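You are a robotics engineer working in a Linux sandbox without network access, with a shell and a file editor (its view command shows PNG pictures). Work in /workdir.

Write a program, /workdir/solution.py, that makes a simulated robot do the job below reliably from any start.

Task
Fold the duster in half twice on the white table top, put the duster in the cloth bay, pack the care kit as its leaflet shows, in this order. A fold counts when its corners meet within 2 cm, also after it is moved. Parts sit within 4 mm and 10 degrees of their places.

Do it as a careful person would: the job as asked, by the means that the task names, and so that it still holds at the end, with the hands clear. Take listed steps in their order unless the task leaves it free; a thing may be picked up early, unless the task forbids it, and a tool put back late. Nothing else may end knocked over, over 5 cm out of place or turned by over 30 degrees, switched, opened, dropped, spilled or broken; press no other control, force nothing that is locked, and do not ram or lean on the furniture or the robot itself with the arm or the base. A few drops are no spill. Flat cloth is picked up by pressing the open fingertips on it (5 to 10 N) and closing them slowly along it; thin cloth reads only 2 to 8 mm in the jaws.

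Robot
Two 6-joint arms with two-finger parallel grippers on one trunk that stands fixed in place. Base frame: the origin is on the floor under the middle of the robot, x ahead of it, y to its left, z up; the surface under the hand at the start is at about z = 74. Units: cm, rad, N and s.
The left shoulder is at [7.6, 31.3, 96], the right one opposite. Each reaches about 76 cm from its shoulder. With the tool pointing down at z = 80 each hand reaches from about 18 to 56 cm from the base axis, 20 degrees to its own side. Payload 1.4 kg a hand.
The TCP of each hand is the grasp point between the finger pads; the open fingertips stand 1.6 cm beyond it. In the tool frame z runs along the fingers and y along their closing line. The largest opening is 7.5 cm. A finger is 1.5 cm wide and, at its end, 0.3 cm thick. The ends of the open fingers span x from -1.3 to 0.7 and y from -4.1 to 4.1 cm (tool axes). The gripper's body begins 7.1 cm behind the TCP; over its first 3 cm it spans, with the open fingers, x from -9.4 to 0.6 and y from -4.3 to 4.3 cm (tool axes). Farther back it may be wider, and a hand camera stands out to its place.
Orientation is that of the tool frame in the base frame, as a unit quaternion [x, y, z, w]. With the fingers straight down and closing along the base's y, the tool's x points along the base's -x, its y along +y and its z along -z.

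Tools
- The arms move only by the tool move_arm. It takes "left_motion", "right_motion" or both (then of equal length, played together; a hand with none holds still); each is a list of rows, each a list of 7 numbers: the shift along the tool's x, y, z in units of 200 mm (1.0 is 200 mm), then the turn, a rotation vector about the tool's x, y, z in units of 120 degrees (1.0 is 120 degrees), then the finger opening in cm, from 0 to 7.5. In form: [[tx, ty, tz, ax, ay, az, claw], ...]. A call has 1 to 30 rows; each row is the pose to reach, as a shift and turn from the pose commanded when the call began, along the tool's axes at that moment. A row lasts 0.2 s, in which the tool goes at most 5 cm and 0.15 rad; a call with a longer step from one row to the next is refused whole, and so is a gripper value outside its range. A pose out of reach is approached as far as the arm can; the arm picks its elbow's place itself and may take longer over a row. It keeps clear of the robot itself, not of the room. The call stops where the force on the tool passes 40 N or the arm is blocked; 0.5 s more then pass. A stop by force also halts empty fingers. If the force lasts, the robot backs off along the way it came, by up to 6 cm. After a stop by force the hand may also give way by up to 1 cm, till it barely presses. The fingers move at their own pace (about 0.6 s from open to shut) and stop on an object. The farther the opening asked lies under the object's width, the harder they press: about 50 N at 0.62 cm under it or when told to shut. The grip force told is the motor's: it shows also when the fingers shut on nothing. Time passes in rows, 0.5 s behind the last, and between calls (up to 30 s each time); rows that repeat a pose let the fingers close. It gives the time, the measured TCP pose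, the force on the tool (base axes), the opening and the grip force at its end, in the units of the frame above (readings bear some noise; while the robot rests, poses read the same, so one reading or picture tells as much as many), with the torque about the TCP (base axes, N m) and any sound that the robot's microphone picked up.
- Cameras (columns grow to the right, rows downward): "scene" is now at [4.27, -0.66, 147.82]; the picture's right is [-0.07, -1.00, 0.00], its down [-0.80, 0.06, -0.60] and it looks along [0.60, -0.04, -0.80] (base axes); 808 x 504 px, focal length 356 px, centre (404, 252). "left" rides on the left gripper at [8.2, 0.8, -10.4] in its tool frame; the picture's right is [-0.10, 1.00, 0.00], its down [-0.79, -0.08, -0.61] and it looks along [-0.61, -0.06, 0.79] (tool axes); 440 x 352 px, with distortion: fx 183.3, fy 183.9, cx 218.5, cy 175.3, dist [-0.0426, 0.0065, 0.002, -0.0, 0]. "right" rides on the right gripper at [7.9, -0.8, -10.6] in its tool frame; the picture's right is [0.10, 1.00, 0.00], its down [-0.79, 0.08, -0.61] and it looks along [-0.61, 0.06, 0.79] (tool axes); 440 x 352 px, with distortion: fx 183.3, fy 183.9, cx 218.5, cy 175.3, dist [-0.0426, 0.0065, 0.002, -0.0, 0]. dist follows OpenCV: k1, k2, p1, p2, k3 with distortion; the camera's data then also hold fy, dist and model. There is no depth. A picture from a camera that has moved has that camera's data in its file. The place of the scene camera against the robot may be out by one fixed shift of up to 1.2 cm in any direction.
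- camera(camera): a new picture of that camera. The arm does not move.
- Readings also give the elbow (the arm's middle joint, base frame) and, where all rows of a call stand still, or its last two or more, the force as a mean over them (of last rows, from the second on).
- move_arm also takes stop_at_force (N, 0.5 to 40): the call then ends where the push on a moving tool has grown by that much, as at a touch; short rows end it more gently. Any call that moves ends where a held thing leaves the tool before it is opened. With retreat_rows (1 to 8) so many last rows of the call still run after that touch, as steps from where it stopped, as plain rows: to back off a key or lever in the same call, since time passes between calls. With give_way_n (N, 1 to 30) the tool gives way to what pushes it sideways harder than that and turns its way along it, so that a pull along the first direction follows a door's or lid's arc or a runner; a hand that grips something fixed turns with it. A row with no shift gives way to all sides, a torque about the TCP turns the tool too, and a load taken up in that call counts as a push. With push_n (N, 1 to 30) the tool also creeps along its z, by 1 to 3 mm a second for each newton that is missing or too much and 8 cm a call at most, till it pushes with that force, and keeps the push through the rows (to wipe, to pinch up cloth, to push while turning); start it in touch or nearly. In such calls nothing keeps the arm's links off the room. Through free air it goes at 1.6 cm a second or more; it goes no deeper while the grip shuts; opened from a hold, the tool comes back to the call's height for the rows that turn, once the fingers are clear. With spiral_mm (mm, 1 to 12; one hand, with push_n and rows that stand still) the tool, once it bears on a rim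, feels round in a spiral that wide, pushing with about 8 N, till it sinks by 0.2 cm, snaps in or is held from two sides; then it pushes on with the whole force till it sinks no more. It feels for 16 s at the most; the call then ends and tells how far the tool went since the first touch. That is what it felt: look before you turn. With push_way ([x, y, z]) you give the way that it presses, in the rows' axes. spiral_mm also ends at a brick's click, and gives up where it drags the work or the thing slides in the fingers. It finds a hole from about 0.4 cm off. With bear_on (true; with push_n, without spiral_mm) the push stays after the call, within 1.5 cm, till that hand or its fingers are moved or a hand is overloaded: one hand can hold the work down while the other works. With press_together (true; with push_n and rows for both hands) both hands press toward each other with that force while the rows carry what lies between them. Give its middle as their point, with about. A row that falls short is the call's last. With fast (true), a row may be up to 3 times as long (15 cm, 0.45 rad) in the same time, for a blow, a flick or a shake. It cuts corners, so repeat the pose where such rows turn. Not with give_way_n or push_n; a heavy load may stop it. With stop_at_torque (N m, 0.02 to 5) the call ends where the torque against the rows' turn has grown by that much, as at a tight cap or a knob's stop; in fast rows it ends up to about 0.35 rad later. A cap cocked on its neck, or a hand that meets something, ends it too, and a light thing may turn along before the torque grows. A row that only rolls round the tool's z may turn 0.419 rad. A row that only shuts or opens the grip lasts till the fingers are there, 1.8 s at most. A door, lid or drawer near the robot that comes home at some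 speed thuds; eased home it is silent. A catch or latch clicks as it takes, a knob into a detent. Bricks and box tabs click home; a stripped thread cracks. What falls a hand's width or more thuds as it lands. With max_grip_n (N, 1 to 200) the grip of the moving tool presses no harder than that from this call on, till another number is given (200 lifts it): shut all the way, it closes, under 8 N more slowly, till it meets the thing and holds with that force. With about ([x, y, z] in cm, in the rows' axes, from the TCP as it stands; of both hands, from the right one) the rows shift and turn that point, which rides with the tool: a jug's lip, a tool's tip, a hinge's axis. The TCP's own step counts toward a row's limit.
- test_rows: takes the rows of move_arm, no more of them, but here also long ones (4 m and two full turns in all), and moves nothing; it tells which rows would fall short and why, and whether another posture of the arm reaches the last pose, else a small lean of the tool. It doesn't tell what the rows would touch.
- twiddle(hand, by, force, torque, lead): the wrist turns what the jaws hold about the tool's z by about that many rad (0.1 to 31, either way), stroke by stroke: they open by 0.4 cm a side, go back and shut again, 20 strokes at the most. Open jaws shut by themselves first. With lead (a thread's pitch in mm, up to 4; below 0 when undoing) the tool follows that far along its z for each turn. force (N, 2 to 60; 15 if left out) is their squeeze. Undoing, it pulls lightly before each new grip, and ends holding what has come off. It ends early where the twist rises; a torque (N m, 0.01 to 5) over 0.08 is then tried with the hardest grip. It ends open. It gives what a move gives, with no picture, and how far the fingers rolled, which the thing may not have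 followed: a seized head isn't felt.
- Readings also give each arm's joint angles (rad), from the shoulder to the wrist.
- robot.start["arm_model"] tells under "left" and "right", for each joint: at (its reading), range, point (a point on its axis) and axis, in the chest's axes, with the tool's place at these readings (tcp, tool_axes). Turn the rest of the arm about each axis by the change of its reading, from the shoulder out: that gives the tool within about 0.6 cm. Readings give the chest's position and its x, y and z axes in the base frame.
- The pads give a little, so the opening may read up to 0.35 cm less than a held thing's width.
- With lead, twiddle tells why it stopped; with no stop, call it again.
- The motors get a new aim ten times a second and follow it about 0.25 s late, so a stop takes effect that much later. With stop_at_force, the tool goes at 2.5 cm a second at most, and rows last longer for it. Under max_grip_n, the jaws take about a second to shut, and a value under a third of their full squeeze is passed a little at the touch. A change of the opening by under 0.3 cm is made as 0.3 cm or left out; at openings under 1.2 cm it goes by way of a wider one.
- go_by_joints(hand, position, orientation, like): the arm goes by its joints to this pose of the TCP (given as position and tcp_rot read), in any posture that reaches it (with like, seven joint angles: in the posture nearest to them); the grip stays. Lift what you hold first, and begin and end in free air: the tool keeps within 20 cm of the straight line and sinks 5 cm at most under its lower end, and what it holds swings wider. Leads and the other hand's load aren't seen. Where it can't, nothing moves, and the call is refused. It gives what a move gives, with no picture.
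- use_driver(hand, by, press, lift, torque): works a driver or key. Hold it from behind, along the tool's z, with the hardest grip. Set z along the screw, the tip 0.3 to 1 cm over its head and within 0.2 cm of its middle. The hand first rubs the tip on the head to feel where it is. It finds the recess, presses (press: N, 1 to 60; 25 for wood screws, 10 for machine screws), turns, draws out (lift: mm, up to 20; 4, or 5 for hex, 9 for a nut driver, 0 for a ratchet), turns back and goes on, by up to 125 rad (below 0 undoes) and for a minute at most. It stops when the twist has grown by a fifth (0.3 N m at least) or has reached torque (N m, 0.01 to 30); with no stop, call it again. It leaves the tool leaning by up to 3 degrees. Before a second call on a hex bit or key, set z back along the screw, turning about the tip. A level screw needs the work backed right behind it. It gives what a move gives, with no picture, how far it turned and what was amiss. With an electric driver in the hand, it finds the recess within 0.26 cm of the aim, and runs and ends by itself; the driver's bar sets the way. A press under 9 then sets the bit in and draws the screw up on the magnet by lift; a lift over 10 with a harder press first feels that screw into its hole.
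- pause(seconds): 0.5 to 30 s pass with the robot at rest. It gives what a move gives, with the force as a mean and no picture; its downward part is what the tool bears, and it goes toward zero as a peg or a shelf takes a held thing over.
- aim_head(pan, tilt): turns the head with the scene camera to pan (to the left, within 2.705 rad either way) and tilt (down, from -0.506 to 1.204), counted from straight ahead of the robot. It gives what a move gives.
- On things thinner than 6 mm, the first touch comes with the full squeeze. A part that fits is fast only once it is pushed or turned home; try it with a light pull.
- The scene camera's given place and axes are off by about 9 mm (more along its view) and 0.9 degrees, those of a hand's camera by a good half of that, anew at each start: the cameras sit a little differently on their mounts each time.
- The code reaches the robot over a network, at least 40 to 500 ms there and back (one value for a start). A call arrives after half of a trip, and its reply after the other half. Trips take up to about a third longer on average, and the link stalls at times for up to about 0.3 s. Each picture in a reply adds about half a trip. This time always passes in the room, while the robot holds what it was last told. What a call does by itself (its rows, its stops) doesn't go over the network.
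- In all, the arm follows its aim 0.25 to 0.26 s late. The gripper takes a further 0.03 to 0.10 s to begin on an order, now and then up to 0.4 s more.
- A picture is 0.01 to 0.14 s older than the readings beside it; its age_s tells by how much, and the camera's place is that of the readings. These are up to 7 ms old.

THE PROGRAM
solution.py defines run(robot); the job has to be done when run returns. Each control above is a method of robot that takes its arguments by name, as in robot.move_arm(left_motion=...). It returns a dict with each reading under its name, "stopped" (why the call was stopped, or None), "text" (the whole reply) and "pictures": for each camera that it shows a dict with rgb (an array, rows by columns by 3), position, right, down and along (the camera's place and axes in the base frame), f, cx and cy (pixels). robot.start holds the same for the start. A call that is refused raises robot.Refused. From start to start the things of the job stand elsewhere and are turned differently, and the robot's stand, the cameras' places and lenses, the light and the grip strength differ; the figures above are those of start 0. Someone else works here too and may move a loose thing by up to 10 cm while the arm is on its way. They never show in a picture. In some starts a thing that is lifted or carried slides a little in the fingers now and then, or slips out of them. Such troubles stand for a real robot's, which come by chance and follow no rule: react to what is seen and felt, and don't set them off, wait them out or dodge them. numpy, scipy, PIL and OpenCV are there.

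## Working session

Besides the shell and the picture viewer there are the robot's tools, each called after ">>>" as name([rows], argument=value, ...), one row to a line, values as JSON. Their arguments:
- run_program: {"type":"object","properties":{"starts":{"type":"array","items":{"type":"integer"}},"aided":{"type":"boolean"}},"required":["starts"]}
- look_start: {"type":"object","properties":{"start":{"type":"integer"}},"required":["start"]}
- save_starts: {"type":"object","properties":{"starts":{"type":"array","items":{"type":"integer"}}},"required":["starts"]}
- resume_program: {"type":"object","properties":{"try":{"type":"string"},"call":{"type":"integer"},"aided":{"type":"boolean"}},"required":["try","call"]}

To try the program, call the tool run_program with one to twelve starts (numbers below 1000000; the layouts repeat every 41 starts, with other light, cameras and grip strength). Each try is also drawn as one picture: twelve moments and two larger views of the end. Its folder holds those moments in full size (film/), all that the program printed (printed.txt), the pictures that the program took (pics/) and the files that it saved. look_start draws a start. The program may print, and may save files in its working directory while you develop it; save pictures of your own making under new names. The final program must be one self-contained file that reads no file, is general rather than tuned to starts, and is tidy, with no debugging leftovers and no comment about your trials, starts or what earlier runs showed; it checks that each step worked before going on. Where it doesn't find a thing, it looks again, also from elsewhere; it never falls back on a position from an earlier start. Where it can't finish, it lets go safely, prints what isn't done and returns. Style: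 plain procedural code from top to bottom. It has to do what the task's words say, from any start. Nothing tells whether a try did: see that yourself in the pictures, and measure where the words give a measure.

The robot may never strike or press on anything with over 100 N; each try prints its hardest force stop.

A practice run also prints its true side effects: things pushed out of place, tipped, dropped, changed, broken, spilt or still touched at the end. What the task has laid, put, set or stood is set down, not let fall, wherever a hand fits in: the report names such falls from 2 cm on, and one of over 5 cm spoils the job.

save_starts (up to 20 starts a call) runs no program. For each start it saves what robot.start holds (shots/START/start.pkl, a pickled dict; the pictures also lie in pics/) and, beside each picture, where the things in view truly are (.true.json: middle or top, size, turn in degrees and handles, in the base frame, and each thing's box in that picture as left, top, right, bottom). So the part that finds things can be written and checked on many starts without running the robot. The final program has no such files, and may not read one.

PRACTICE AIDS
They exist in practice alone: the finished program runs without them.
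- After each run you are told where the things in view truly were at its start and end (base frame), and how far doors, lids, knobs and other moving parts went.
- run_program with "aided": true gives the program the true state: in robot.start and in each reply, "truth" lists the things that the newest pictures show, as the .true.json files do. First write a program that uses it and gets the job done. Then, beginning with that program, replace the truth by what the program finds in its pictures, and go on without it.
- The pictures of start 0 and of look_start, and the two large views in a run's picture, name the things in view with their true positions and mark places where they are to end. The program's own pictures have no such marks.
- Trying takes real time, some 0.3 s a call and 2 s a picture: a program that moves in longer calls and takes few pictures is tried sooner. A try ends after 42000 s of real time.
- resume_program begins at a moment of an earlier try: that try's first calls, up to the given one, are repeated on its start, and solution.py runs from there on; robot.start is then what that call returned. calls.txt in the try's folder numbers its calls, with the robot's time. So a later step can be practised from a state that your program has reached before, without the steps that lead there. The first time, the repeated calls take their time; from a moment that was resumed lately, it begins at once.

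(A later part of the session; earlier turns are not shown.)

```bash
cd /workdir/runs; ls -ld --time-style=full-iso 18[5-9]_start* 19[0-8]_start* | awk '{print $7,$9}' | tail -18; for s in 47 49 43 26 45 51 23 30 27 24; do echo == $s; grep -n -A22 "^.*START" 199_start$s/log.txt | grep -v "bear\|corner " | cut -c1-200 | head -16; done
```

```text
02:16:58.076394545 185_start20
02:14:19.352387851 185_start3
01:56:53.404343734 185_start5
02:20:40.988403947 185_start7
02:10:52.532379127 185_start9
03:19:16.076552208 186_start3
03:35:21.800592941 187_start9
03:38:02.384599714 188_start3
03:39:13.148602699 189_start3
03:40:52.468606888 190_start3
03:41:56.124609573 191_start9
03:43:25.908613359 192_start9
03:45:55.652619675 193_start3
03:47:56.588624776 194_start3
03:49:29.716628704 195_start3
03:51:07.464632827 196_start9
03:53:11.664638066 197_start9
03:54:44.784641993 198_start9
== 47
110: 415.8 START (-0.3 1.1 0.9) (-29.8 1.3 0.5) (-29.0 1.2 0.0) max 29.8
117- 434.6    pinch right [35.55 -7.31] open 3.8 down [-0.57  0.18  0.14] got [0.43 2.04 0.26] gap 0.24 (2, [-2.8, 10.4, -2.2])
118- 438.4 top 36 tent ([[63.3, 1.7, 74.1], [62.6, 3.1, 75.0], [33.7, 5.6, 76.9], [35.0, 6.4, 74.5]], 0.44, 83.9) area 200 [1.8, 29.1, 2.8, 28.7, 30.0, 27.8]
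119- 438.4 TENT [ 0.48 -0.58] [[0.3, 0.4], [-0.9, -0.5]]
120- 449.2 behind [-0.33  0.2   0.73]
121- 449.2 SHOW ready top/bot [[-0.4, 1.1, 2.9], [0.8, 0.2, 0.5]] L [1.8 4.4 3. ] K [5.8 8.6 8.6] in tool [[2.1, -1.8, -2.9], [4.4, -2.2, -1.2]] F 0.4 6.0 0.24 far [[29.5, 1.8, 0.1], [28.6, 0.5, 1.0]]
122- 451.2 SHOW in top/bot [[0.5, 0.6, 3.6], [1.0, 0.0, 0.9]] L [4.8 4.4 3. ] K [5.8 8.6 8.6] in tool [[1.5, -3.1, -4.6], [3.4, -4.2, -2.8]] F -0.1 6.0 0.24 far [[29.5, 1.8, 0.1], [28.6, 0.5, 1.0]]
123- 455.7 SHOW shut top/bot [[1.3, 1.1, 4.8], [1.6, 0.6, 2.2]] L [3.1 4.9 2. ] K [5.8 8.6 8.6] in tool [[1.1, 0.3, -4.9], [2.9, -1.0, -3.4]] F 1.9 0.2 0.24 far [[28.8, 1.7, 0.1], [27.1, -0.0, 1.1]]
124- 461.1 SHOW lay top/bot [[-10.1, 2.1, 18.8], [-10.9, 0.6, 16.9]] L [-10.3   4.8  14.6] K [-10.7  12.3  13.7] in tool [[1.3, 0.2, -4.8], [3.3, -0.5, -3.5]] F -0.4 0.2 0.24 far [[7.8, 1.6, 0.1], [6.
126- 465.7 SHOW lay top/bot [[0.8, 1.4, 10.7], [-0.2, -0.4, 9.2]] L [-1.1  3.4  6.8] K [-2.6 11.1  6.8] in tool [[0.8, 0.3, -4.7], [3.0, -0.4, -3.5]] F -0.2 0.2 0.24 far [[8.3, 2.1, 0.1], [7.0, 0.1, 1
128- 468.3 SHOW lay top/bot [[5.6, 1.6, 7.0], [4.5, -0.3, 5.8]] L [3.1 3.2 3.3] K [ 0.7 10.8  3.9] in tool [[0.8, 0.2, -4.7], [2.8, -0.6, -3.5]] F 0.2 0.2 0.24 far [[9.1, 2.5, 0.1], [7.9, 0.4, 1.1]]
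130- 470.8 SHOW down top/bot [[8.3, 2.2, 5.3], [7.3, 0.2, 4.0]] L [6.1 3.9 1.5] K [ 2.9 11.3  1.9] in tool [[1.1, -0.0, -4.6], [3.1, -1.0, -3.3]] F 3.2 0.2 0.24 far [[10.6, 3.4, 0.1], [9.7, 0.9, 1.1]]
131- 473.4 RELEASED (-1.5 2.5 0.0) (0.1 1.3 0.0) (-1.9 2.7 0.5) max 3.4
== 49
166: 499.7 START (-0.5 0.3 0.8) (-29.7 0.3 1.1) (-29.3 0.4 1.1) max 29.7
173- 517.5    pinch right [34.74 -6.97] open 3.8 down [-0.5   0.1   0.04] got [0.12 2.14 0.17] gap 0.21 (2, [-2.2, 10.7, -1.5])
174- 521.0 top 53 tent ([[62.3, 3.0, 74.1], [61.7, 3.4, 75.0], [33.2, 6.6, 77.1], [33.3, 6.4, 75.3]], 0.42, 83.9) area 190 [1.2, 28.8, 1.8, 29.2, 29.5, 28.6]
175- 521.0 TENT [ 0.65 -0.94] [[-0.6, 0.5], [-0.8, 0.7]]
176- 531.6 behind [-0.59  0.37  0.94]
177- 531.6 SHOW ready top/bot [[-0.2, 0.4, 3.1], [0.0, 0.4, 1.3]] L [2.3 5.  2.8] K [5.7 8.  8.9] in tool [[2.8, -1.8, -4.0], [3.7, -2.7, -2.7]] F 0.2 6.03 0.23 far [[29.2, 0.8, 0.1], [28.6, 0.5, 1.0]
178- 533.4 SHOW in top/bot [[0.2, 0.1, 3.3], [0.2, 0.2, 1.2]] L [4.7 4.7 3.1] K [5.7 8.  8.9] in tool [[2.2, -3.5, -5.0], [3.1, -4.7, -3.5]] F 1.2 6.03 0.23 far [[29.2, 0.8, 0.1], [28.6, 0.5, 1.0]]
179- 537.6 SHOW shut top/bot [[0.9, 1.4, 5.4], [2.3, 0.4, 3.5]] L [3.3 5.4 2.3] K [5.7 8.1 8.9] in tool [[1.0, 0.1, -5.5], [3.1, 0.1, -4.2]] F 1.3 0.2 0.23 far [[28.6, 0.8, 0.1], [27.6, 0.2, 0.9]]
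180- 542.7 SHOW lay top/bot [[-9.2, 2.1, 19.3], [-8.7, 0.5, 17.4]] L [-9.1  4.9 14.4] K [-9.2 11.9 13.8] in tool [[1.1, 0.1, -5.5], [3.3, 0.5, -4.3]] F -1.0 0.2 0.23 far [[8.6, -0.6, 0.1], [7.6, -1.3,
182- 547.0 SHOW lay top/bot [[1.7, 0.4, 11.3], [1.3, -1.3, 9.5]] L [0.1 2.9 6.6] K [-0.2 10.3  7.1] in tool [[0.9, 0.1, -5.5], [3.1, 0.3, -4.3]] F 0.5 0.2 0.23 far [[8.8, -0.6, 0.1], [7.9, -1.2, 1.0]]
184- 549.4 SHOW lay top/bot [[6.6, 0.4, 7.7], [6.1, -1.4, 6.0]] L [4.1 2.7 3.4] K [3.2 9.8 4.1] in tool [[0.9, 0.0, -5.5], [3.1, 0.2, -4.3]] F 0.6 0.2 0.23 far [[8.8, -0.5, 0.1], [7.9, -1.1, 0.9]]
186- 551.5 SHOW down top/bot [[9.1, 0.4, 5.6], [8.6, -1.3, 3.9]] L [6.8 2.8 1.2] K [6.  9.6 1.9] in tool [[0.9, 0.0, -5.5], [3.0, 0.2, -4.3]] F 1.7 0.2 0.23 far [[10.1, -0.2, 0.1], [9.3, -0.8, 1.0]]
187- 554.0 RELEASED (-0.8 0.9 0.0) (1.8 0.4 0.0) (-0.3 1.6 0.0) max 2.6
== 43
416:1245.8 START (-1.1 -0.4 1.2) (-29.9 -0.1 0.2) (-29.4 0.1 -0.3) max 29.9
424-1264.1    pinch right [35.04 -8.02] open 3.8 down [-0.29 -0.04 -0.09] got [ 0.18  2.33 -0.04] gap 0.0 (2, [-1.6, 11.3, -1.3])
429-1276.7    pinch right [35.75 -7.82] open 4.0 down [-0.18  0.   -0.05] got [0.23 2.89 0.01] gap 0.2 (2, [-2.9, 10.8, -1.5])
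430-1280.4 top 113 tent ([[62.6, 3.2, 74.7], [33.5, 5.0, 74.1], [33.0, 5.9, 77.4], [61.5, 2.9, 75.8]], 0.39, 84.6) area 171 [29.2, 3.5, 28.7, 1.6, 29.8, 28.1]
431-1280.4 TENT [ 0.09 -1.38] [[0.1, -0.1], [-0.5, 0.8]]
432-1290.8 behind [-0.48  0.11  0.94]
433-1290.8 SHOW ready top/bot [[-0.3, 1.3, 4.2], [0.1, 1.7, 0.1]] L [1.6 5.2 2.8] K [5.8 7.8 8.9] in tool [[1.9, -0.7, -4.0], [3.6, -2.7, -0.9]] F 0.8 6.02 0.2 far [[29.4, 1.2, 0.7], [28.2, 1.5, 1.8]]
434-1292.5 SHOW in top/bot [[-0.2, 1.5, 4.2], [0.1, 1.9, 0.1]] L [3.9 5.  2.8] K [5.9 7.9 8.9] in tool [[0.9, -2.5, -4.9], [2.6, -4.6, -1.8]] F 0.8 6.02 0.2 far [[29.4, 1.2, 0.7], [28.2, 1.6, 1.8]]
435-1296.7 SHOW shut top/bot [[0.4, 2.5, 6.0], [1.0, 4.0, 2.5]] L [3.1 5.9 2.5] K [5.7 8.  8.8] in tool [[0.2, 0.2, -5.6], [0.8, -1.6, -2.2]] F 2.5 0.24 0.2 far [[27.9, 0.8, 0.7], [26.4, 1.1, 1.8]]
436-1301.6 SHOW lay top/bot [[-9.1, 2.5, 19.8], [-10.5, 2.3, 16.3]] L [-9.   4.5 14.5] K [-9.4 11.8 13.7] in tool [[0.2, 0.1, -5.6], [1.5, -1.4, -2.4]] F -0.2 0.2 0.2 far [[8.4, -0.8, 0.7], [6.9, -0.5
438-1305.8 SHOW lay top/bot [[1.7, 1.2, 11.4], [-1.0, 0.8, 8.7]] L [-0.5  2.5  6.5] K [-2.   9.6  6.9] in tool [[-0.1, 0.3, -5.5], [1.0, -1.4, -2.3]] F -0.3 0.2 0.2 far [[9.2, -0.5, 0.7], [7.7, -0.2, 
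== 26
118: 496.6 START (-0.5 1.0 -0.5) (-29.2 0.4 0.8) (-29.4 0.5 -0.7) max 29.4
126- 516.7    pinch right [35.62 -7.06] open 3.8 down [-0.47  0.05  0.15] got [0.83 2.34 0.26] gap 0.22 (3, [-0.9, 11.2, -0.6])
127- 520.5 top 41 tent ([[64.0, 3.2, 74.2], [64.3, 2.2, 74.7], [36.0, 6.9, 74.7], [36.4, 6.6, 75.9]], 0.4, 84.5) area 175 [1.2, 28.7, 1.3, 27.9, 28.2, 28.3]
128- 520.5 TENT [ 1.1 -0.7] [[0.6, 0.4], [0.2, 0.7]]
129- 531.2 behind [-0.31  0.42  0.68]
130- 531.2 SHOW ready top/bot [[1.6, 0.5, 2.1], [1.2, 0.1, 1.0]] L [2.4 4.8 3. ] K [6.7 8.1 9.2] in tool [[3.7, -1.2, -2.2], [4.4, -2.2, -1.9]] F 1.2 6.0 0.22 far [[29.9, 1.2, 0.7], [29.5, 0.3, 0.2]]
131- 533.3 SHOW in top/bot [[2.0, 0.8, 2.9], [1.3, 0.0, 0.8]] L [5.2 4.6 3. ] K [6.7 8.  9.2] in tool [[2.1, -2.7, -3.7], [3.5, -4.4, -3.1]] F 0.0 6.0 0.22 far [[29.9, 1.2, 0.7], [29.5, 0.3, 0.2]]
132- 537.7 SHOW shut top/bot [[3.9, 1.0, 4.3], [2.7, 0.6, 3.4]] L [4.  5.  2.2] K [6.6 8.1 9.2] in tool [[2.2, 1.3, -3.7], [2.5, -0.2, -3.9]] F 0.2 0.21 0.22 far [[29.8, 1.3, 0.7], [29.4, 0.2, 0.2]]
133- 543.3 SHOW lay top/bot [[-8.4, 2.6, 17.8], [-10.4, 1.6, 17.9]] L [-10.1   5.1  14.8] K [-10.2  12.1  13.9] in tool [[1.5, 1.7, -3.6], [2.4, -0.3, -4.1]] F -1.2 0.21 0.22 far [[7.3, -1.2, 0.7], [6
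135- 547.9 SHOW lay top/bot [[2.0, 2.1, 9.1], [-0.0, 1.2, 10.0]] L [-0.7  4.4  6.8] K [-0.6 11.8  7.1] in tool [[1.1, 1.9, -3.5], [2.1, -0.2, -4.1]] F -0.5 0.21 0.22 far [[7.1, -1.2, 0.7], [6.6, -1.9,
137- 550.5 SHOW lay top/bot [[5.9, -0.2, 5.0], [4.3, -0.8, 6.4]] L [3.1 2.6 3.5] K [ 3.7 10.   4.3] in tool [[1.5, 1.8, -3.5], [2.0, -0.2, -4.1]] F 0.7 0.21 0.23 far [[7.1, -1.2, 0.7], [6.6, -1.9, 0.3
139- 553.0 SHOW down top/bot [[8.3, -0.2, 2.8], [6.7, -0.7, 4.1]] L [5.7 2.7 1.1] K [6.1 9.6 2.7] in tool [[1.6, 1.7, -3.6], [2.0, -0.3, -4.1]] F 1.1 0.21 0.23 far [[6.7, -1.8, 0.7], [6.1, -2.3, 0.4]]
140- 555.6 RELEASED (-0.5 0.5 0.0) (1.9 -0.4 0.0) (1.2 -0.5 0.6) max 2.6
== 45
151: 458.7 START (0.3 0.4 0.8) (-29.1 0.4 1.3) (-29.1 0.5 0.0) max 29.4
158- 475.9    pinch right [34.89 -8.1 ] open 3.8 down [-0.36  0.05 -0.04] got [0.36 2.47 0.03] gap 0.22 (2, [-1.5, 11.6, -1.0])
159- 479.5 top 49 tent ([[62.9, 3.4, 74.1], [63.2, 3.8, 74.9], [34.5, 6.8, 75.1], [34.4, 6.3, 74.5]], 0.43, 84.3) area 224 [0.9, 28.9, 0.8, 28.6, 28.6, 28.9]
160- 479.5 TENT [ 0.8  -0.08] [[0.0, -0.1], [0.1, 0.4]]
161- 489.6 behind [-0.35  0.1   0.84]
162- 489.6 SHOW ready top/bot [[1.0, -0.3, 1.1], [0.8, 0.2, 0.6]] L [2.1 3.9 2.9] K [6.2 8.3 8.6] in tool [[3.9, -2.0, -1.7], [3.6, -2.4, -1.1]] F -0.4 6.02 0.22 far [[29.5, 0.9, 0.1], [29.7, 0.5, 0.9
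163- 491.2 SHOW in top/bot [[1.0, -0.4, 1.1], [1.0, 0.1, 0.7]] L [4.9 3.9 2.8] K [6.2 8.3 8.6] in tool [[3.1, -4.1, -3.1], [2.9, -4.3, -2.6]] F 0.3 6.02 0.22 far [[29.5, 0.9, 0.1], [29.7, 0.5, 0.9]]
164- 495.3 SHOW shut top/bot [[2.8, 0.2, 3.9], [1.9, 0.7, 2.2]] L [3.6 4.5 2.3] K [6.1 8.3 8.6] in tool [[2.5, 0.4, -3.9], [2.6, -1.4, -3.0]] F 1.7 0.21 0.22 far [[29.4, 0.9, 0.1], [29.6, 0.4, 0.8]]
165- 500.2 SHOW lay top/bot [[-8.0, 1.6, 17.6], [-9.8, 1.4, 16.8]] L [-8.9  4.6 14.9] K [-9.4 12.1 13.4] in tool [[2.1, 0.9, -3.5], [2.5, -0.9, -2.8]] F -0.9 0.21 0.22 far [[8.7, -0.1, 0.1], [8.7, -0.
167- 504.2 SHOW lay top/bot [[2.7, 0.4, 8.9], [0.7, 0.3, 8.9]] L [1.1 3.5 6.9] K [ 1.1 11.1  6.7] in tool [[2.0, 1.1, -3.3], [2.5, -0.8, -2.7]] F 0.0 0.21 0.22 far [[8.7, -0.1, 0.1], [8.7, -0.5, 0.8]]
169- 506.3 SHOW lay top/bot [[6.6, 0.3, 5.4], [4.9, 0.2, 5.5]] L [5.  3.5 3.6] K [ 5.  11.2  3.8] in tool [[2.2, 0.9, -3.3], [2.6, -0.7, -2.7]] F -0.2 0.21 0.22 far [[8.7, -0.1, 0.1], [8.7, -0.5, 0.8]
171- 508.3 SHOW down top/bot [[8.8, 0.1, 3.4], [6.8, 0.1, 3.6]] L [6.8 3.8 1.8] K [ 7.4 11.2  1.7] in tool [[2.7, 1.4, -3.4], [2.9, -0.5, -2.8]] F 1.9 0.21 0.22 far [[9.8, 0.1, 0.1], [9.8, -0.3, 0.4]]
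172- 510.5 RELEASED (0.1 0.4 0.0) (0.2 0.4 0.2) (-0.4 0.8 0.5) max 1.0
== 51
380:1424.5 START (0.0 -0.2 1.4) (-28.8 0.1 0.3) (-29.2 -0.1 0.3) max 29.2
386-1441.7    pinch right [34.77 -7.74] open 3.8 down [-0.66  0.05 -0.1 ] got [-0.01  2.22 -0.03] gap 0.21 (3, [-0.3, 11.6, -1.9])
387-1445.5 top 91 tent ([[33.8, 7.0, 75.2], [62.6, 3.7, 74.1], [62.6, 3.5, 75.5], [34.0, 5.9, 75.3]], 0.43, 84.2) area 209 [29.0, 1.4, 28.7, 1.1, 29.0, 28.7]
388-1445.5 TENT [0.49 0.17] [[0.2, 0.2], [0.5, -0.9]]
389-1456.2 behind [-0.39  0.13  0.94]
390-1456.2 SHOW ready top/bot [[0.9, 0.6, 1.2], [0.6, -0.3, 1.2]] L [1.9 3.6 2.8] K [5.4 8.5 8.7] in tool [[2.9, -1.7, -1.1], [3.5, -1.9, -1.8]] F -0.1 6.02 0.21 far [[29.7, 0.6, 0.1], [29.7, 0.8, 1.5
391-1458.2 SHOW in top/bot [[1.1, 0.4, 1.4], [0.9, -0.4, 1.3]] L [4.6 3.6 3. ] K [5.4 8.5 8.7] in tool [[2.2, -3.7, -2.4], [2.9, -3.9, -2.9]] F 0.3 6.02 0.21 far [[29.7, 0.6, 0.1], [29.7, 0.8, 1.5]]
392-1462.6 SHOW shut top/bot [[1.7, 0.1, 3.0], [2.0, 0.0, 2.4]] L [3.  4.1 2.1] K [5.3 8.5 8.7] in tool [[2.3, -0.5, -3.6], [2.8, -0.5, -3.1]] F 1.8 0.21 0.21 far [[28.8, 0.2, 0.1], [28.9, 0.5, 1.5]]
393-1467.8 SHOW lay top/bot [[-9.2, 1.6, 17.3], [-9.8, 1.5, 16.8]] L [-9.1  5.1 14.7] K [-9.4 12.6 13.8] in tool [[2.4, 0.0, -3.6], [2.7, -0.6, -3.2]] F -1.3 0.21 0.21 far [[9.0, 0.1, 0.1], [9.1, 0.4,
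395-1472.5 SHOW lay top/bot [[1.9, -0.1, 9.2], [1.6, -0.3, 9.0]] L [0.8 3.  6.7] K [-0.6 11.1  6.8] in tool [[2.3, -0.1, -3.5], [2.5, -0.4, -3.2]] F -0.8 0.21 0.21 far [[9.6, 0.3, 0.1], [9.6, 0.7, 1.6
397-1475.1 SHOW lay top/bot [[6.4, 0.3, 5.7], [6.3, 0.1, 5.4]] L [5.1 3.3 3.3] K [ 3.7 11.5  3.8] in tool [[2.2, -0.2, -3.4], [2.5, -0.2, -3.1]] F 0.0 0.21 0.21 far [[9.6, 0.3, 0.1], [9.6, 0.7, 1.7]]
399-1477.4 SHOW down top/bot [[8.6, 1.0, 3.8], [8.4, 0.8, 3.5]] L [7.4 4.  1.4] K [ 6.3 11.9  2.1] in tool [[2.2, -0.2, -3.4], [2.4, -0.3, -3.1]] F 1.2 0.21 0.21 far [[9.9, 0.3, 0.1], [10.1, 0.4, 0.9]
400-1480.0 RELEASED (0.3 -0.0 0.3) (0.7 -0.2 0.4) (0.2 -0.3 0.5) max 0.9
402-1488.0 CHK2LEFT (0.3 -0.0 0.3) (0.7 -0.2 0.4) (0.2 -0.3 0.5) max 0.9
== 23
330:1006.3 START (-0.3 0.9 0.1) (-28.9 0.9 0.8) (-29.0 -0.4 0.3) max 29.0
336-1022.3    pinch right [36.63 -8.15] open 3.8 down [-0.48  0.2   0.18] got [-0.1   2.    0.27] gap 0.21 (1, [-1.3, 11.1, -1.7])
337-1026.0 top 90 tent ([[35.1, 6.0, 74.4], [35.2, 5.1, 74.5], [63.5, 3.4, 74.1], [63.2, 4.3, 74.2]], 0.42, 84.3) area 224 [0.9, 28.4, 1.0, 28.2, 28.5, 28.0]
338-1026.0 TENT [ 0.31 -0.3 ] [[0.4, 0.5], [0.6, -0.4]]
339-1036.1 behind [-0.13  0.49  0.62]
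340-1036.1 SHOW ready top/bot [[0.7, -0.2, 0.5], [0.9, 0.7, 0.5]] L [1.4 4.5 3.1] K [5.9 8.3 9. ] in tool [[4.9, -2.0, -1.2], [4.2, -1.9, -0.7]] F 0.6 5.96 0.21 far [[29.2, 1.0, 0.1], [28.9, 0.1, 0.2]
341-1038.0 SHOW in top/bot [[0.8, -0.3, 0.6], [1.1, 0.7, 0.6]] L [4.4 4.1 2.9] K [5.9 8.3 9. ] in tool [[3.6, -4.2, -2.7], [2.8, -4.0, -2.0]] F 1.2 5.96 0.21 far [[29.2, 1.0, 0.1], [28.9, 0.1, 0.2]]
342-1042.1 SHOW shut top/bot [[3.3, 0.5, 4.0], [2.7, 0.9, 2.5]] L [3.1 4.8 2.4] K [5.7 8.3 9. ] in tool [[2.8, 1.2, -3.4], [3.0, -0.2, -2.6]] F 0.9 0.21 0.21 far [[29.2, 1.0, 0.1], [28.9, 0.1, 0.2]]
343-1047.2 SHOW lay top/bot [[-9.1, 1.4, 17.6], [-9.9, 1.4, 16.7]] L [-10.2   5.2  15. ] K [-10.4  12.1  13.9] in tool [[2.8, 1.1, -3.7], [3.0, 0.3, -2.8]] F 0.5 0.21 0.21 far [[8.1, 2.1, 0.1], [7.6, 
345-1051.3 SHOW lay top/bot [[1.1, 1.7, 9.2], [0.1, 1.8, 8.6]] L [-0.6  5.3  7. ] K [-0.3 12.6  7.1] in tool [[2.5, 1.0, -3.7], [2.7, 0.3, -2.8]] F 0.4 0.21 0.21 far [[8.0, 2.0, 0.1], [7.5, 1.8, 0.3]]
347-1053.5 SHOW lay top/bot [[5.4, 1.7, 5.1], [4.4, 1.9, 4.7]] L [3.3 5.4 3.3] K [ 3.6 12.8  4.2] in tool [[2.5, 1.0, -3.6], [2.7, 0.4, -2.8]] F 0.1 0.21 0.21 far [[7.8, 1.9, 0.1], [7.7, 1.8, 0.4]]
349-1055.3 SHOW down top/bot [[7.3, 1.6, 3.4], [6.7, 1.8, 2.9]] L [5.9 5.4 1.4] K [ 6.2 12.3  2.8] in tool [[2.8, 0.4, -3.5], [2.9, 0.2, -2.8]] F 0.9 0.21 0.21 far [[7.8, 1.8, 0.1], [7.6, 1.7, 0.7]]
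350-1057.6 RELEASED (0.1 0.2 0.0) (0.9 0.7 0.7) (-0.2 0.6 0.5) max 1.3
352-1064.9 CHK2LEFT (0.1 0.2 0.0) (0.9 0.7 0.7) (-0.2 0.6 0.5) max 1.3
== 30
208: 643.8 START (-0.0 0.1 0.0) (-27.7 -0.4 -0.2) (-28.6 -0.1 -0.3) max 28.6
214- 661.8    pinch right [35.8  -6.68] open 3.8 down [-0.37  0.09 -0.17] got [ 0.12  2.34 -0.06] gap 0.0 (3, [0.1, 11.2, -1.6])
219- 676.3    pinch right [36.41 -6.48] open 4.0 down [-0.24 -0.06 -0.1 ] got [ 0.26  2.9  -0.03] gap 0.18 (3, [-0.0, 11.6, -1.6])
220- 680.4 top 77 tent ([[63.6, 3.5, 74.4], [63.6, 3.4, 74.4], [35.3, 8.5, 74.8], [36.0, 7.1, 75.4]], 0.41, 84.5) area 171 [0.1, 28.8, 1.7, 27.9, 28.7, 27.9]
221- 680.4 TENT [0.54 1.21] [[-0.2, 0.4], [0.7, -0.9]]
222- 690.3 behind [-0.28  0.17  0.72]
223- 690.3 SHOW ready top/bot [[1.2, -0.3, 1.4], [0.3, -1.6, 0.8]] L [1.8 2.6 3. ] K [5.7 7.2 8.9] in tool [[2.9, -1.4, -0.9], [4.0, -2.5, -1.6]] F 1.0 6.05 0.18 far [[29.0, 0.2, 0.4], [29.0, 0.1, 0.4
224- 692.5 SHOW in top/bot [[1.9, 1.0, 2.5], [0.4, -1.6, 0.9]] L [4.6 2.6 2.9] K [5.7 7.2 8.9] in tool [[0.6, -2.4, -1.9], [3.0, -4.5, -3.1]] F 0.1 6.05 0.18 far [[29.0, 0.2, 0.4], [29.0, 0.1, 0.4]]
225- 697.0 SHOW shut top/bot [[2.1, -0.1, 3.1], [0.4, -0.3, 2.2]] L [2.9 3.  1.7] K [5.7 7.2 8.9] in tool [[1.6, 0.3, -3.1], [1.7, -1.7, -3.5]] F 1.0 0.22 0.18 far [[27.4, -0.1, 0.4], [27.5, -0.0, 0.4
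226- 703.5 SHOW lay top/bot [[-10.6, 2.3, 16.9], [-11.3, 0.8, 17.4]] L [-10.6   5.   14.4] K [-10.9  13.   13.6] in tool [[1.8, 0.0, -3.2], [3.1, -0.6, -4.2]] F -0.7 0.22 0.18 far [[6.5, 0.9, 0.4], [6
228- 708.3 SHOW lay top/bot [[-1.1, 2.2, 8.9], [-0.8, 0.6, 9.5]] L [-2.1  4.5  6.5] K [-3.1 12.7  6.9] in tool [[1.4, 0.0, -3.2], [2.8, 0.1, -4.3]] F -0.7 0.22 0.18 far [[6.5, 0.9, 0.4], [6.3, 1.1, 0.
230- 711.2 SHOW lay top/bot [[3.0, 2.3, 5.3], [3.2, 0.7, 6.0]] L [1.7 4.6 3.1] K [ 0.8 12.9  3.8] in tool [[1.4, 0.0, -3.1], [2.8, -0.2, -4.2]] F -0.3 0.22 0.18 far [[6.5, 0.9, 0.4], [6.3, 1.1, 0.5]]
== 27
210: 686.3 START (-0.4 1.2 1.4) (-29.5 1.7 0.8) (-28.6 0.9 0.0) max 29.5
218- 704.4    pinch right [35.3  -7.22] open 3.8 down [-0.3  -0.03 -0.1 ] got [ 0.32  2.5  -0.  ] gap 0.19 (3, [-0.5, 10.7, -2.2])
219- 708.1 top 62 tent ([[62.3, 2.5, 74.1], [62.0, 3.8, 75.5], [33.5, 7.7, 74.5], [34.3, 6.7, 74.1]], 0.42, 84.4) area 205 [1.9, 28.8, 1.3, 28.3, 29.3, 27.9]
220- 708.1 TENT [0.3  0.44] [[0.1, 0.3], [1.0, -0.7]]
221- 717.4 behind [-0.19  0.25  0.81]
222- 717.4 SHOW ready top/bot [[0.4, -0.7, 0.5], [1.3, 0.2, 0.1]] L [1.5 3.5 2.9] K [5.8 7.7 8.5] in tool [[4.2, -2.2, -1.2], [3.9, -1.7, -0.0]] F 1.1 6.0 0.19 far [[29.6, 2.0, 0.1], [29.2, 0.8, 1.5]]
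223- 719.0 SHOW in top/bot [[0.8, -1.0, 0.8], [2.0, 1.0, 0.1]] L [4.4 3.3 2.9] K [5.8 7.7 8.5] in tool [[3.4, -4.1, -2.8], [2.5, -3.6, -0.6]] F 0.5 6.0 0.19 far [[29.6, 2.0, 0.1], [29.2, 0.8, 1.5]]
224- 723.1 SHOW shut top/bot [[2.3, -1.0, 3.5], [2.8, 3.5, 0.1]] L [3.2 3.9 2.3] K [5.7 7.7 8.5] in tool [[3.0, 0.2, -4.0], [1.2, -1.6, 1.0]] F 2.2 0.2 0.19 far [[29.6, 2.0, 0.1], [28.9, 0.7, 1.4]]
225- 728.0 SHOW lay top/bot [[-8.2, 1.2, 17.5], [-10.5, 4.0, 12.6]] L [-9.   5.1 14.6] K [-9.4 12.2 13.6] in tool [[2.8, 0.9, -4.0], [1.7, -1.5, 1.6]] F -0.4 0.2 0.19 far [[9.7, 3.1, 0.1], [8.7, 1.6, 
227- 731.9 SHOW lay top/bot [[3.0, 1.5, 8.8], [-0.9, 4.5, 5.4]] L [1.2 5.2 6.6] K [ 1.3 12.6  6.8] in tool [[2.6, 1.2, -3.7], [1.3, -1.6, 1.5]] F 0.1 0.2 0.19 far [[9.6, 3.0, 0.1], [8.5, 1.6, 1.5]]
229- 734.0 SHOW lay top/bot [[6.9, 1.4, 5.2], [2.8, 4.6, 2.5]] L [5.1 5.2 3.2] K [ 5.2 12.7  3.9] in tool [[2.8, 1.0, -3.7], [1.2, -1.8, 1.3]] F -0.5 0.22 0.19 far [[9.6, 2.5, 0.1], [8.4, 1.2, 1.5]]
231- 735.8 SHOW down top/bot [[9.7, 1.2, 3.2], [5.5, 4.5, 1.1]] L [7.6 5.  1.6] K [ 7.9 12.2  2.4] in tool [[2.7, 1.6, -3.4], [1.0, -1.7, 1.0]] F 4.2 0.22 0.19 far [[10.8, 2.9, 0.2], [9.5, 1.1, 1.1]]
232- 738.0 RELEASED (-1.0 2.4 0.0) (-0.2 2.1 0.0) (-4.2 -0.3 2.8) max 5.5
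--
431:1206.9 START (0.6 0.0 0.6) (-28.5 -0.3 0.6) (-28.8 0.2 -0.5) max 29.4
439-1225.0    pinch right [35.55 -7.31] open 3.8 down [-0.37 -0.07 -0.1 ] got [ 0.59  3.01 -0.01] gap 0.22 (1, [-1.0, 11.6, -0.7])
== 24
267: 851.4 START (0.0 -0.5 1.4) (-29.2 0.1 0.7) (-28.8 0.1 0.0) max 29.2
271- 865.2    pinch right [35.59 -7.5 ] open 3.8 down [-0.42 -0.02  0.03] got [-0.28  2.49  0.01] gap 0.0 (2, [-0.6, 11.7, -1.8])
278- 880.8    pinch right [35.71 -7.08] open 4.0 down [-0.05 -0.03 -0.02] got [0.26 2.79 0.02] gap 0.21 (3, [-1.0, 12.5, -1.9])
279- 884.5 top 75 tent ([[62.5, 2.8, 74.1], [62.4, 2.3, 75.4], [33.8, 8.2, 75.1], [33.9, 7.2, 74.1]], 0.4, 84.8) area 175 [1.4, 29.2, 1.4, 28.9, 29.2, 28.9]
280- 884.5 TENT [-0.27  0.68] [[0.4, -0.0], [0.2, 1.0]]
281- 893.9 behind [-0.24  0.03  0.92]
282- 893.9 SHOW ready top/bot [[0.1, -1.8, 1.4], [0.1, -0.6, 0.1]] L [1.  3.  2.8] K [5.2 7.6 8.9] in tool [[4.3, -1.5, -2.2], [4.0, -2.2, -0.7]] F 0.4 6.0 0.21 far [[29.0, 1.6, 0.1], [28.9, 2.1, 1.4]
283- 895.6 SHOW in top/bot [[0.1, -1.8, 1.4], [0.1, -0.5, 0.1]] L [4.  3.1 2.9] K [5.2 7.6 8.9] in tool [[3.5, -4.0, -3.5], [3.1, -4.8, -2.0]] F 0.2 6.0 0.21 far [[29.0, 1.6, 0.1], [28.9, 2.1, 1.4]]
284- 899.7 SHOW shut top/bot [[2.3, -0.9, 3.8], [0.8, -0.1, 2.0]] L [2.5 3.6 2.2] K [5.2 7.6 8.8] in tool [[2.9, 0.9, -3.8], [2.5, -1.4, -2.9]] F 1.4 0.21 0.21 far [[28.4, 1.3, 0.1], [28.2, 1.7, 1.3]]
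285- 904.9 SHOW lay top/bot [[-8.8, 1.1, 16.8], [-10.9, 0.9, 16.1]] L [-9.8  4.6 14.4] K [-10.1  12.5  13.7] in tool [[2.6, 1.1, -3.4], [3.0, -1.0, -2.8]] F -1.7 0.21 0.21 far [[8.2, 4.7, 0.1], [8.0, 
287- 909.2 SHOW lay top/bot [[1.6, 4.7, 8.3], [-0.7, 4.2, 8.4]] L [-0.5  7.7  6.5] K [-1.4 15.7  6.9] in tool [[2.4, 1.3, -3.2], [2.8, -1.0, -2.7]] F 0.5 0.21 0.21 far [[6.8, 4.5, 0.1], [6.8, 5.0, 1.4
289- 911.4 SHOW lay top/bot [[4.4, 4.7, 4.9], [2.7, 5.5, 5.1]] L [3.  8.9 3.2] K [ 3.6 16.7  4. ] in tool [[3.1, 0.9, -3.3], [2.7, -0.7, -2.7]] F 0.8 0.21 0.21 far [[6.6, 4.4, 0.1], [6.7, 4.8, 1.3]]
```

```bash
cd /workdir/dev; cat dbg3.py dbg4.py | cut -c1-220 | head -150; grep -n "def resume" -A14 dbg2.py; grep -n "def mark" -A8 dbg2.py
```

```text
def top(tag='',cam=None,outline=None,k=6,c=None,pts=()):
    cam=cam or picture('scene'); _N[0]+=1
    c=c if c is not None else S['zone']+[14,0]
    x1,y1=c[0]+24,c[1]+25
    X,Y=np.meshgrid(x1-np.arange(48*k)/k,y1-np.arange(50*k)/k,indexing='ij')
    im=sample(cam['rgb'],project(cam,np.stack([X,Y,0*X+74.2],-1)))[:,:,::-1].copy()
    px=lambda q:(int((y1-q[1])*k),int((x1-q[0])*k))
    t=S['truth'].get('duster'); off=gauge()
    if t:
        for i,q in enumerate(t['own_corners']):
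            u=px(np.array(q[:2])+off); cv2.putText(im,str(i),(u[0]-4,u[1]+4),0,0.45,(255,0,0),1)
    if outline is not None:
        for q in corners_of(outline):
            if q['flaw']<1.5: cv2.line(im,px(q['tip']-q['inward']*2.5),px(q['tip']-q['inward']*1),(0,160,0) if q['flaw']<1 else (0,0,255),2)
    for q in pts: cv2.drawMarker(im,px(q),(0,160,0),cv2.MARKER_CROSS,9,1)
    cv2.imwrite(f's{_N[0]:03d}_T{tag}.png',im)
    print('top',_N[0],tag,tr(),'area',outline is not None and round(area_of(outline)), dists())
    return cam
def gauge():
    t=S['truth'].get('care kit caddy')
    if t and 'gauge' not in S: S['gauge']=S['caddy'][0][:2]-t['centre'][:2]
    return S.get('gauge',np.zeros(2))
def dists():
    if not tr(): return
    C=np.array(tr()[0]); return [round(norm(C[i]-C[j]),1) for i,j in((0,1),(1,2),(2,3),(3,0),(0,2),(1,3))]
def near_corner(p):
    if not tr(): return
    E=np.array(tr()[0])[:,:2]+gauge()-p; i=int(np.linalg.norm(E,axis=1).argmin()); return i,E[i].round(1)
def resume(robot,run,tag):
    begin(robot); keepers={k:S[k] for k in('robot','last')}
    S.update(pickle.load(open(f'/workdir/runs/{run}/state_{tag}.pkl','rb'))); S.update(keepers); note(robot.start)
def mark(tag):
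    note(S['robot'].pause(seconds=0.5)); dump(tag); print('MARK',tag)
def watch(hand, tag):
    keep(look(hand), hand + '_' + tag.replace(' ', '')); print(tag, tr(), dists(), gap(hand), 'tip', tip_of(hand))
def pairs(ahead):
    if not tr(): return
    C=np.array(tr()[0]); A=np.array([[*ahead,0],[*left_of(ahead),0],[0,0,1]]); m=C.mean(0); m[2]=74
    return 'in frame', ((C-m)@A.T).round(1).tolist()
def variant():
    import os
    for k in range(1000):
        try: os.mkdir(f'/tmp/variant/{k}'); return k
        except FileExistsError: pass
def set_layers(outline):
    if not tr(): return
    C=np.array(tr()[0]); o=np.argsort(C[:,0]); far,near=list(o[2:]),list(o[:2])
    mate={f:next((n for n in near if (n-f)%2),near[0]) for f in far}
    far.sort(key=lambda f:C[f,2]+C[mate[f],2])
    S['layers']=[far[0],far[1],mate[far[1]],mate[far[0]]]
def layers(ahead):
    if not tr() or 'layers' not in S: return
    S['truth']={t['name']:t for t in S['last'].get('truth',[])} if S['last'].get('truth') and 0 else S['truth']
    C=np.array(tr()[0])[S['layers']]; A=np.array([[*ahead,0],[*left_of(ahead),0],[0,0,1]])
    return ' '.join('(%.1f %.1f %.1f)'%tuple(v) for v in ((C-C[0])@A.T)[1:])+' max %.1f'%max(dists())
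def sample_view(view,tag,ahead):
    _N[0]+=1
    pickle.dump(dict(view={k:view.get(k) for k in('pose','f','c','dist','rgb','name','gap','tool')},truth=tr(),gauge=gauge(),
        S={k:v for k,v in S.items() if k in('fix','own gripper','caddy','table','parts','layers','open corner','zone','far','pose','felt table')}),open(f'v{_N[0]:03d}_{tag}.pkl','wb'))
    keep(view,tag); print(tag.upper(),layers(ahead))
def strip_err(ahead):
    if not tr(): return
    C=np.array(tr()[0]); A=np.array([[*ahead,0],[*left_of(ahead),0],[0,0,1]]); Q=(C-C.mean(0))@A.T
    o=np.argsort(-Q[:,1]); out=[]
    for pair in (o[:2],o[2:]):
        b,t=sorted(pair,key=lambda i:C[i,2]); out.append('(%.1f %.1f %.1f)'%tuple(Q[t]-Q[b]))
    return ' '.join(out)
def side_view(hand,corner,ahead,yaw,pitch,tag):
    S['grip'][hand]=OPEN
    R=tool(yaw,pitch); cam=R@np.array([8.0,0,-12.1])
    ok=travel({hand:[holding(hand,corner+heading(yaw)*(1.5),2.6,R)]})
    view=look(hand); S['far']=(corner,ahead); sample_view(view,tag,ahead)
def samples1(end,ahead):
    S.pop('layers',None); S['ahead']=ahead
    watch('left','released'); watch('right','released'); print('FOLDED',strip_err(ahead))
def samples2(end,ahead,width):
    S['ahead']=ahead
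    watch('left','released'); print('RELEASED',layers(ahead))
def ironed(hand,tip,outward):
    play([{hand:(S['aim'][hand][0]-at(outward*3.0,0),S['aim'][hand][1],OPEN)}]*4)
    view=look(hand); S['far']=(tip,outward); sample_view(view,('one' if S['folds']==1 else 'two')+hand,S['ahead'])
    print('IRONED',hand,strip_err(S['ahead']) if S['folds']==1 else layers(S['ahead']), 'moved', near_corner(tip))

def uvz(p):
    O, U = S['frame']
    q = np.atleast_2d(p) - at(O, 74)
    return np.stack([q[:, :2] @ U, q[:, :2] @ -left_of(U), q[:, 2]], 1).round(1).tolist()

def state(tag):
    if not tr(): return
    C = np.array(tr()[0])[S['layers']] + at(gauge(), 0)
    print(tag, uvz(C), 'L', uvz(tip_of('left')), gap('left'), 'max', max(dists()))

def set_layers(U):
    C = np.array(tr()[0]); o = np.argsort(C[:, :2] @ U); far, near = list(o[2:]), list(o[:2])
    mate = {f: next((n for n in near if (n - f) % 2), near[0]) for f in far}
    far.sort(key=lambda f: C[f, 2] + C[mate[f], 2])
    S['layers'] = [far[0], far[1], mate[far[1]], mate[far[0]]]

def samples2(tag, O=None, U=None):
    keep(look('left'), 'f2' + tag)
    if O is not None:
        S['frame'] = (O, U); set_layers(U)
    state(tag.upper())

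def packet_views(outline):
    middle, diagonal = diagonal_of(outline)
    U = heading(S['open corner'] + math.pi / 4); V = -left_of(U); S['far'] = (middle, diagonal, outline)
    S['grip']['left'] = OPEN
    for k, (tag, u, v, z, yaw, pitch) in enumerate((('pktop', 3, 0, 6.5, 0, 0.15), ('pklow', 3.5, 1, 2.8, 0, 0.45), ('pkcorner', 5.4, 5.4, 3, -0.785, 0.15))):
        pose = holding('left', middle + u * U + v * V, z, tool(angle_of(-U) + yaw, pitch))
        if clearance(placed(hand_points(OPEN), pose), obstacles(('duster',))) > 0.5:
            travel({'left': [pose]}) if k else go_over('left', pose)
            sample_view(look('left'), tag, U)
    withdraw(['left'])

def samples1(end, ahead):
    S.pop('layers', None); S['ahead'] = ahead; S['far'] = (end, ahead)
    S['grip'].update(left=OPEN, right=OPEN)
    travel(facing(end, ahead, 25, [(2, 4.0)] * 2))
    for hand in SIDE: sample_view(look(hand), 'one' + hand, ahead)
    print('FOLDED', strip_err(ahead))


def hanging(tag, hands):
    keep(picture('scene'), 'hang' + tag)
    if tr():
        C = np.array(tr()[0]) + at(gauge(), 0)
        print('HANG', tag, len(hands), 'below', (tip_of(list(hands)[0])[2] - C[:, 2]).round(1), dists())

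def patted(tag, corners):
    return
    for hand in corners:
        keep(look(hand), 'pat' + tag + hand)
        print('   pat', tag, hand, tip_of(hand) - at(corners[hand]['tip'], 74), S['last'][hand + '_ft_force'],
              tr() and [(np.array(c) + at(gauge() - corners[hand]['tip'], -74)).round(1).tolist() for c in tr()[0] if norm(c[:2] - corners[hand]['tip']) < 9])

def samples3(tag):
    for hand in SIDE: keep(look(hand), 'sq' + tag + hand)
    print('SQ', tag, layers(heading(0)), gap('left'), gap('right'), tip_of('left'), tip_of('right'), tr() and tr()[0][S['layers'][0]])

def tent(tag, ahead):
    sample_view(look('left'), 'tent' + tag, ahead) if tag == 'raised' else keep(look('left'), 'tent' + tag)
    if tag in ('raised', 'up'): keep(look('right'), 'tentR' + tag)
    if tr():
        A = np.array([[*ahead, 0], [*-left_of(ahead), 0], [0, 0, 1]]); O = at(tip_of('left')[:2], 74)
        C = np.array(tr()[0])[S['layers']] + at(gauge(), 0)
        print('TENT', tag, 'top/bottom', ((C[2:] - O) @ A.T).round(1).tolist(), 'tipz %.2f' % (tip_of('left')[2] - 74), 'K', ((tip_of('right') - O) @ A.T).round(1), 'F', S['last']['left_ft_force'][2], gap('left'), gap('r
```

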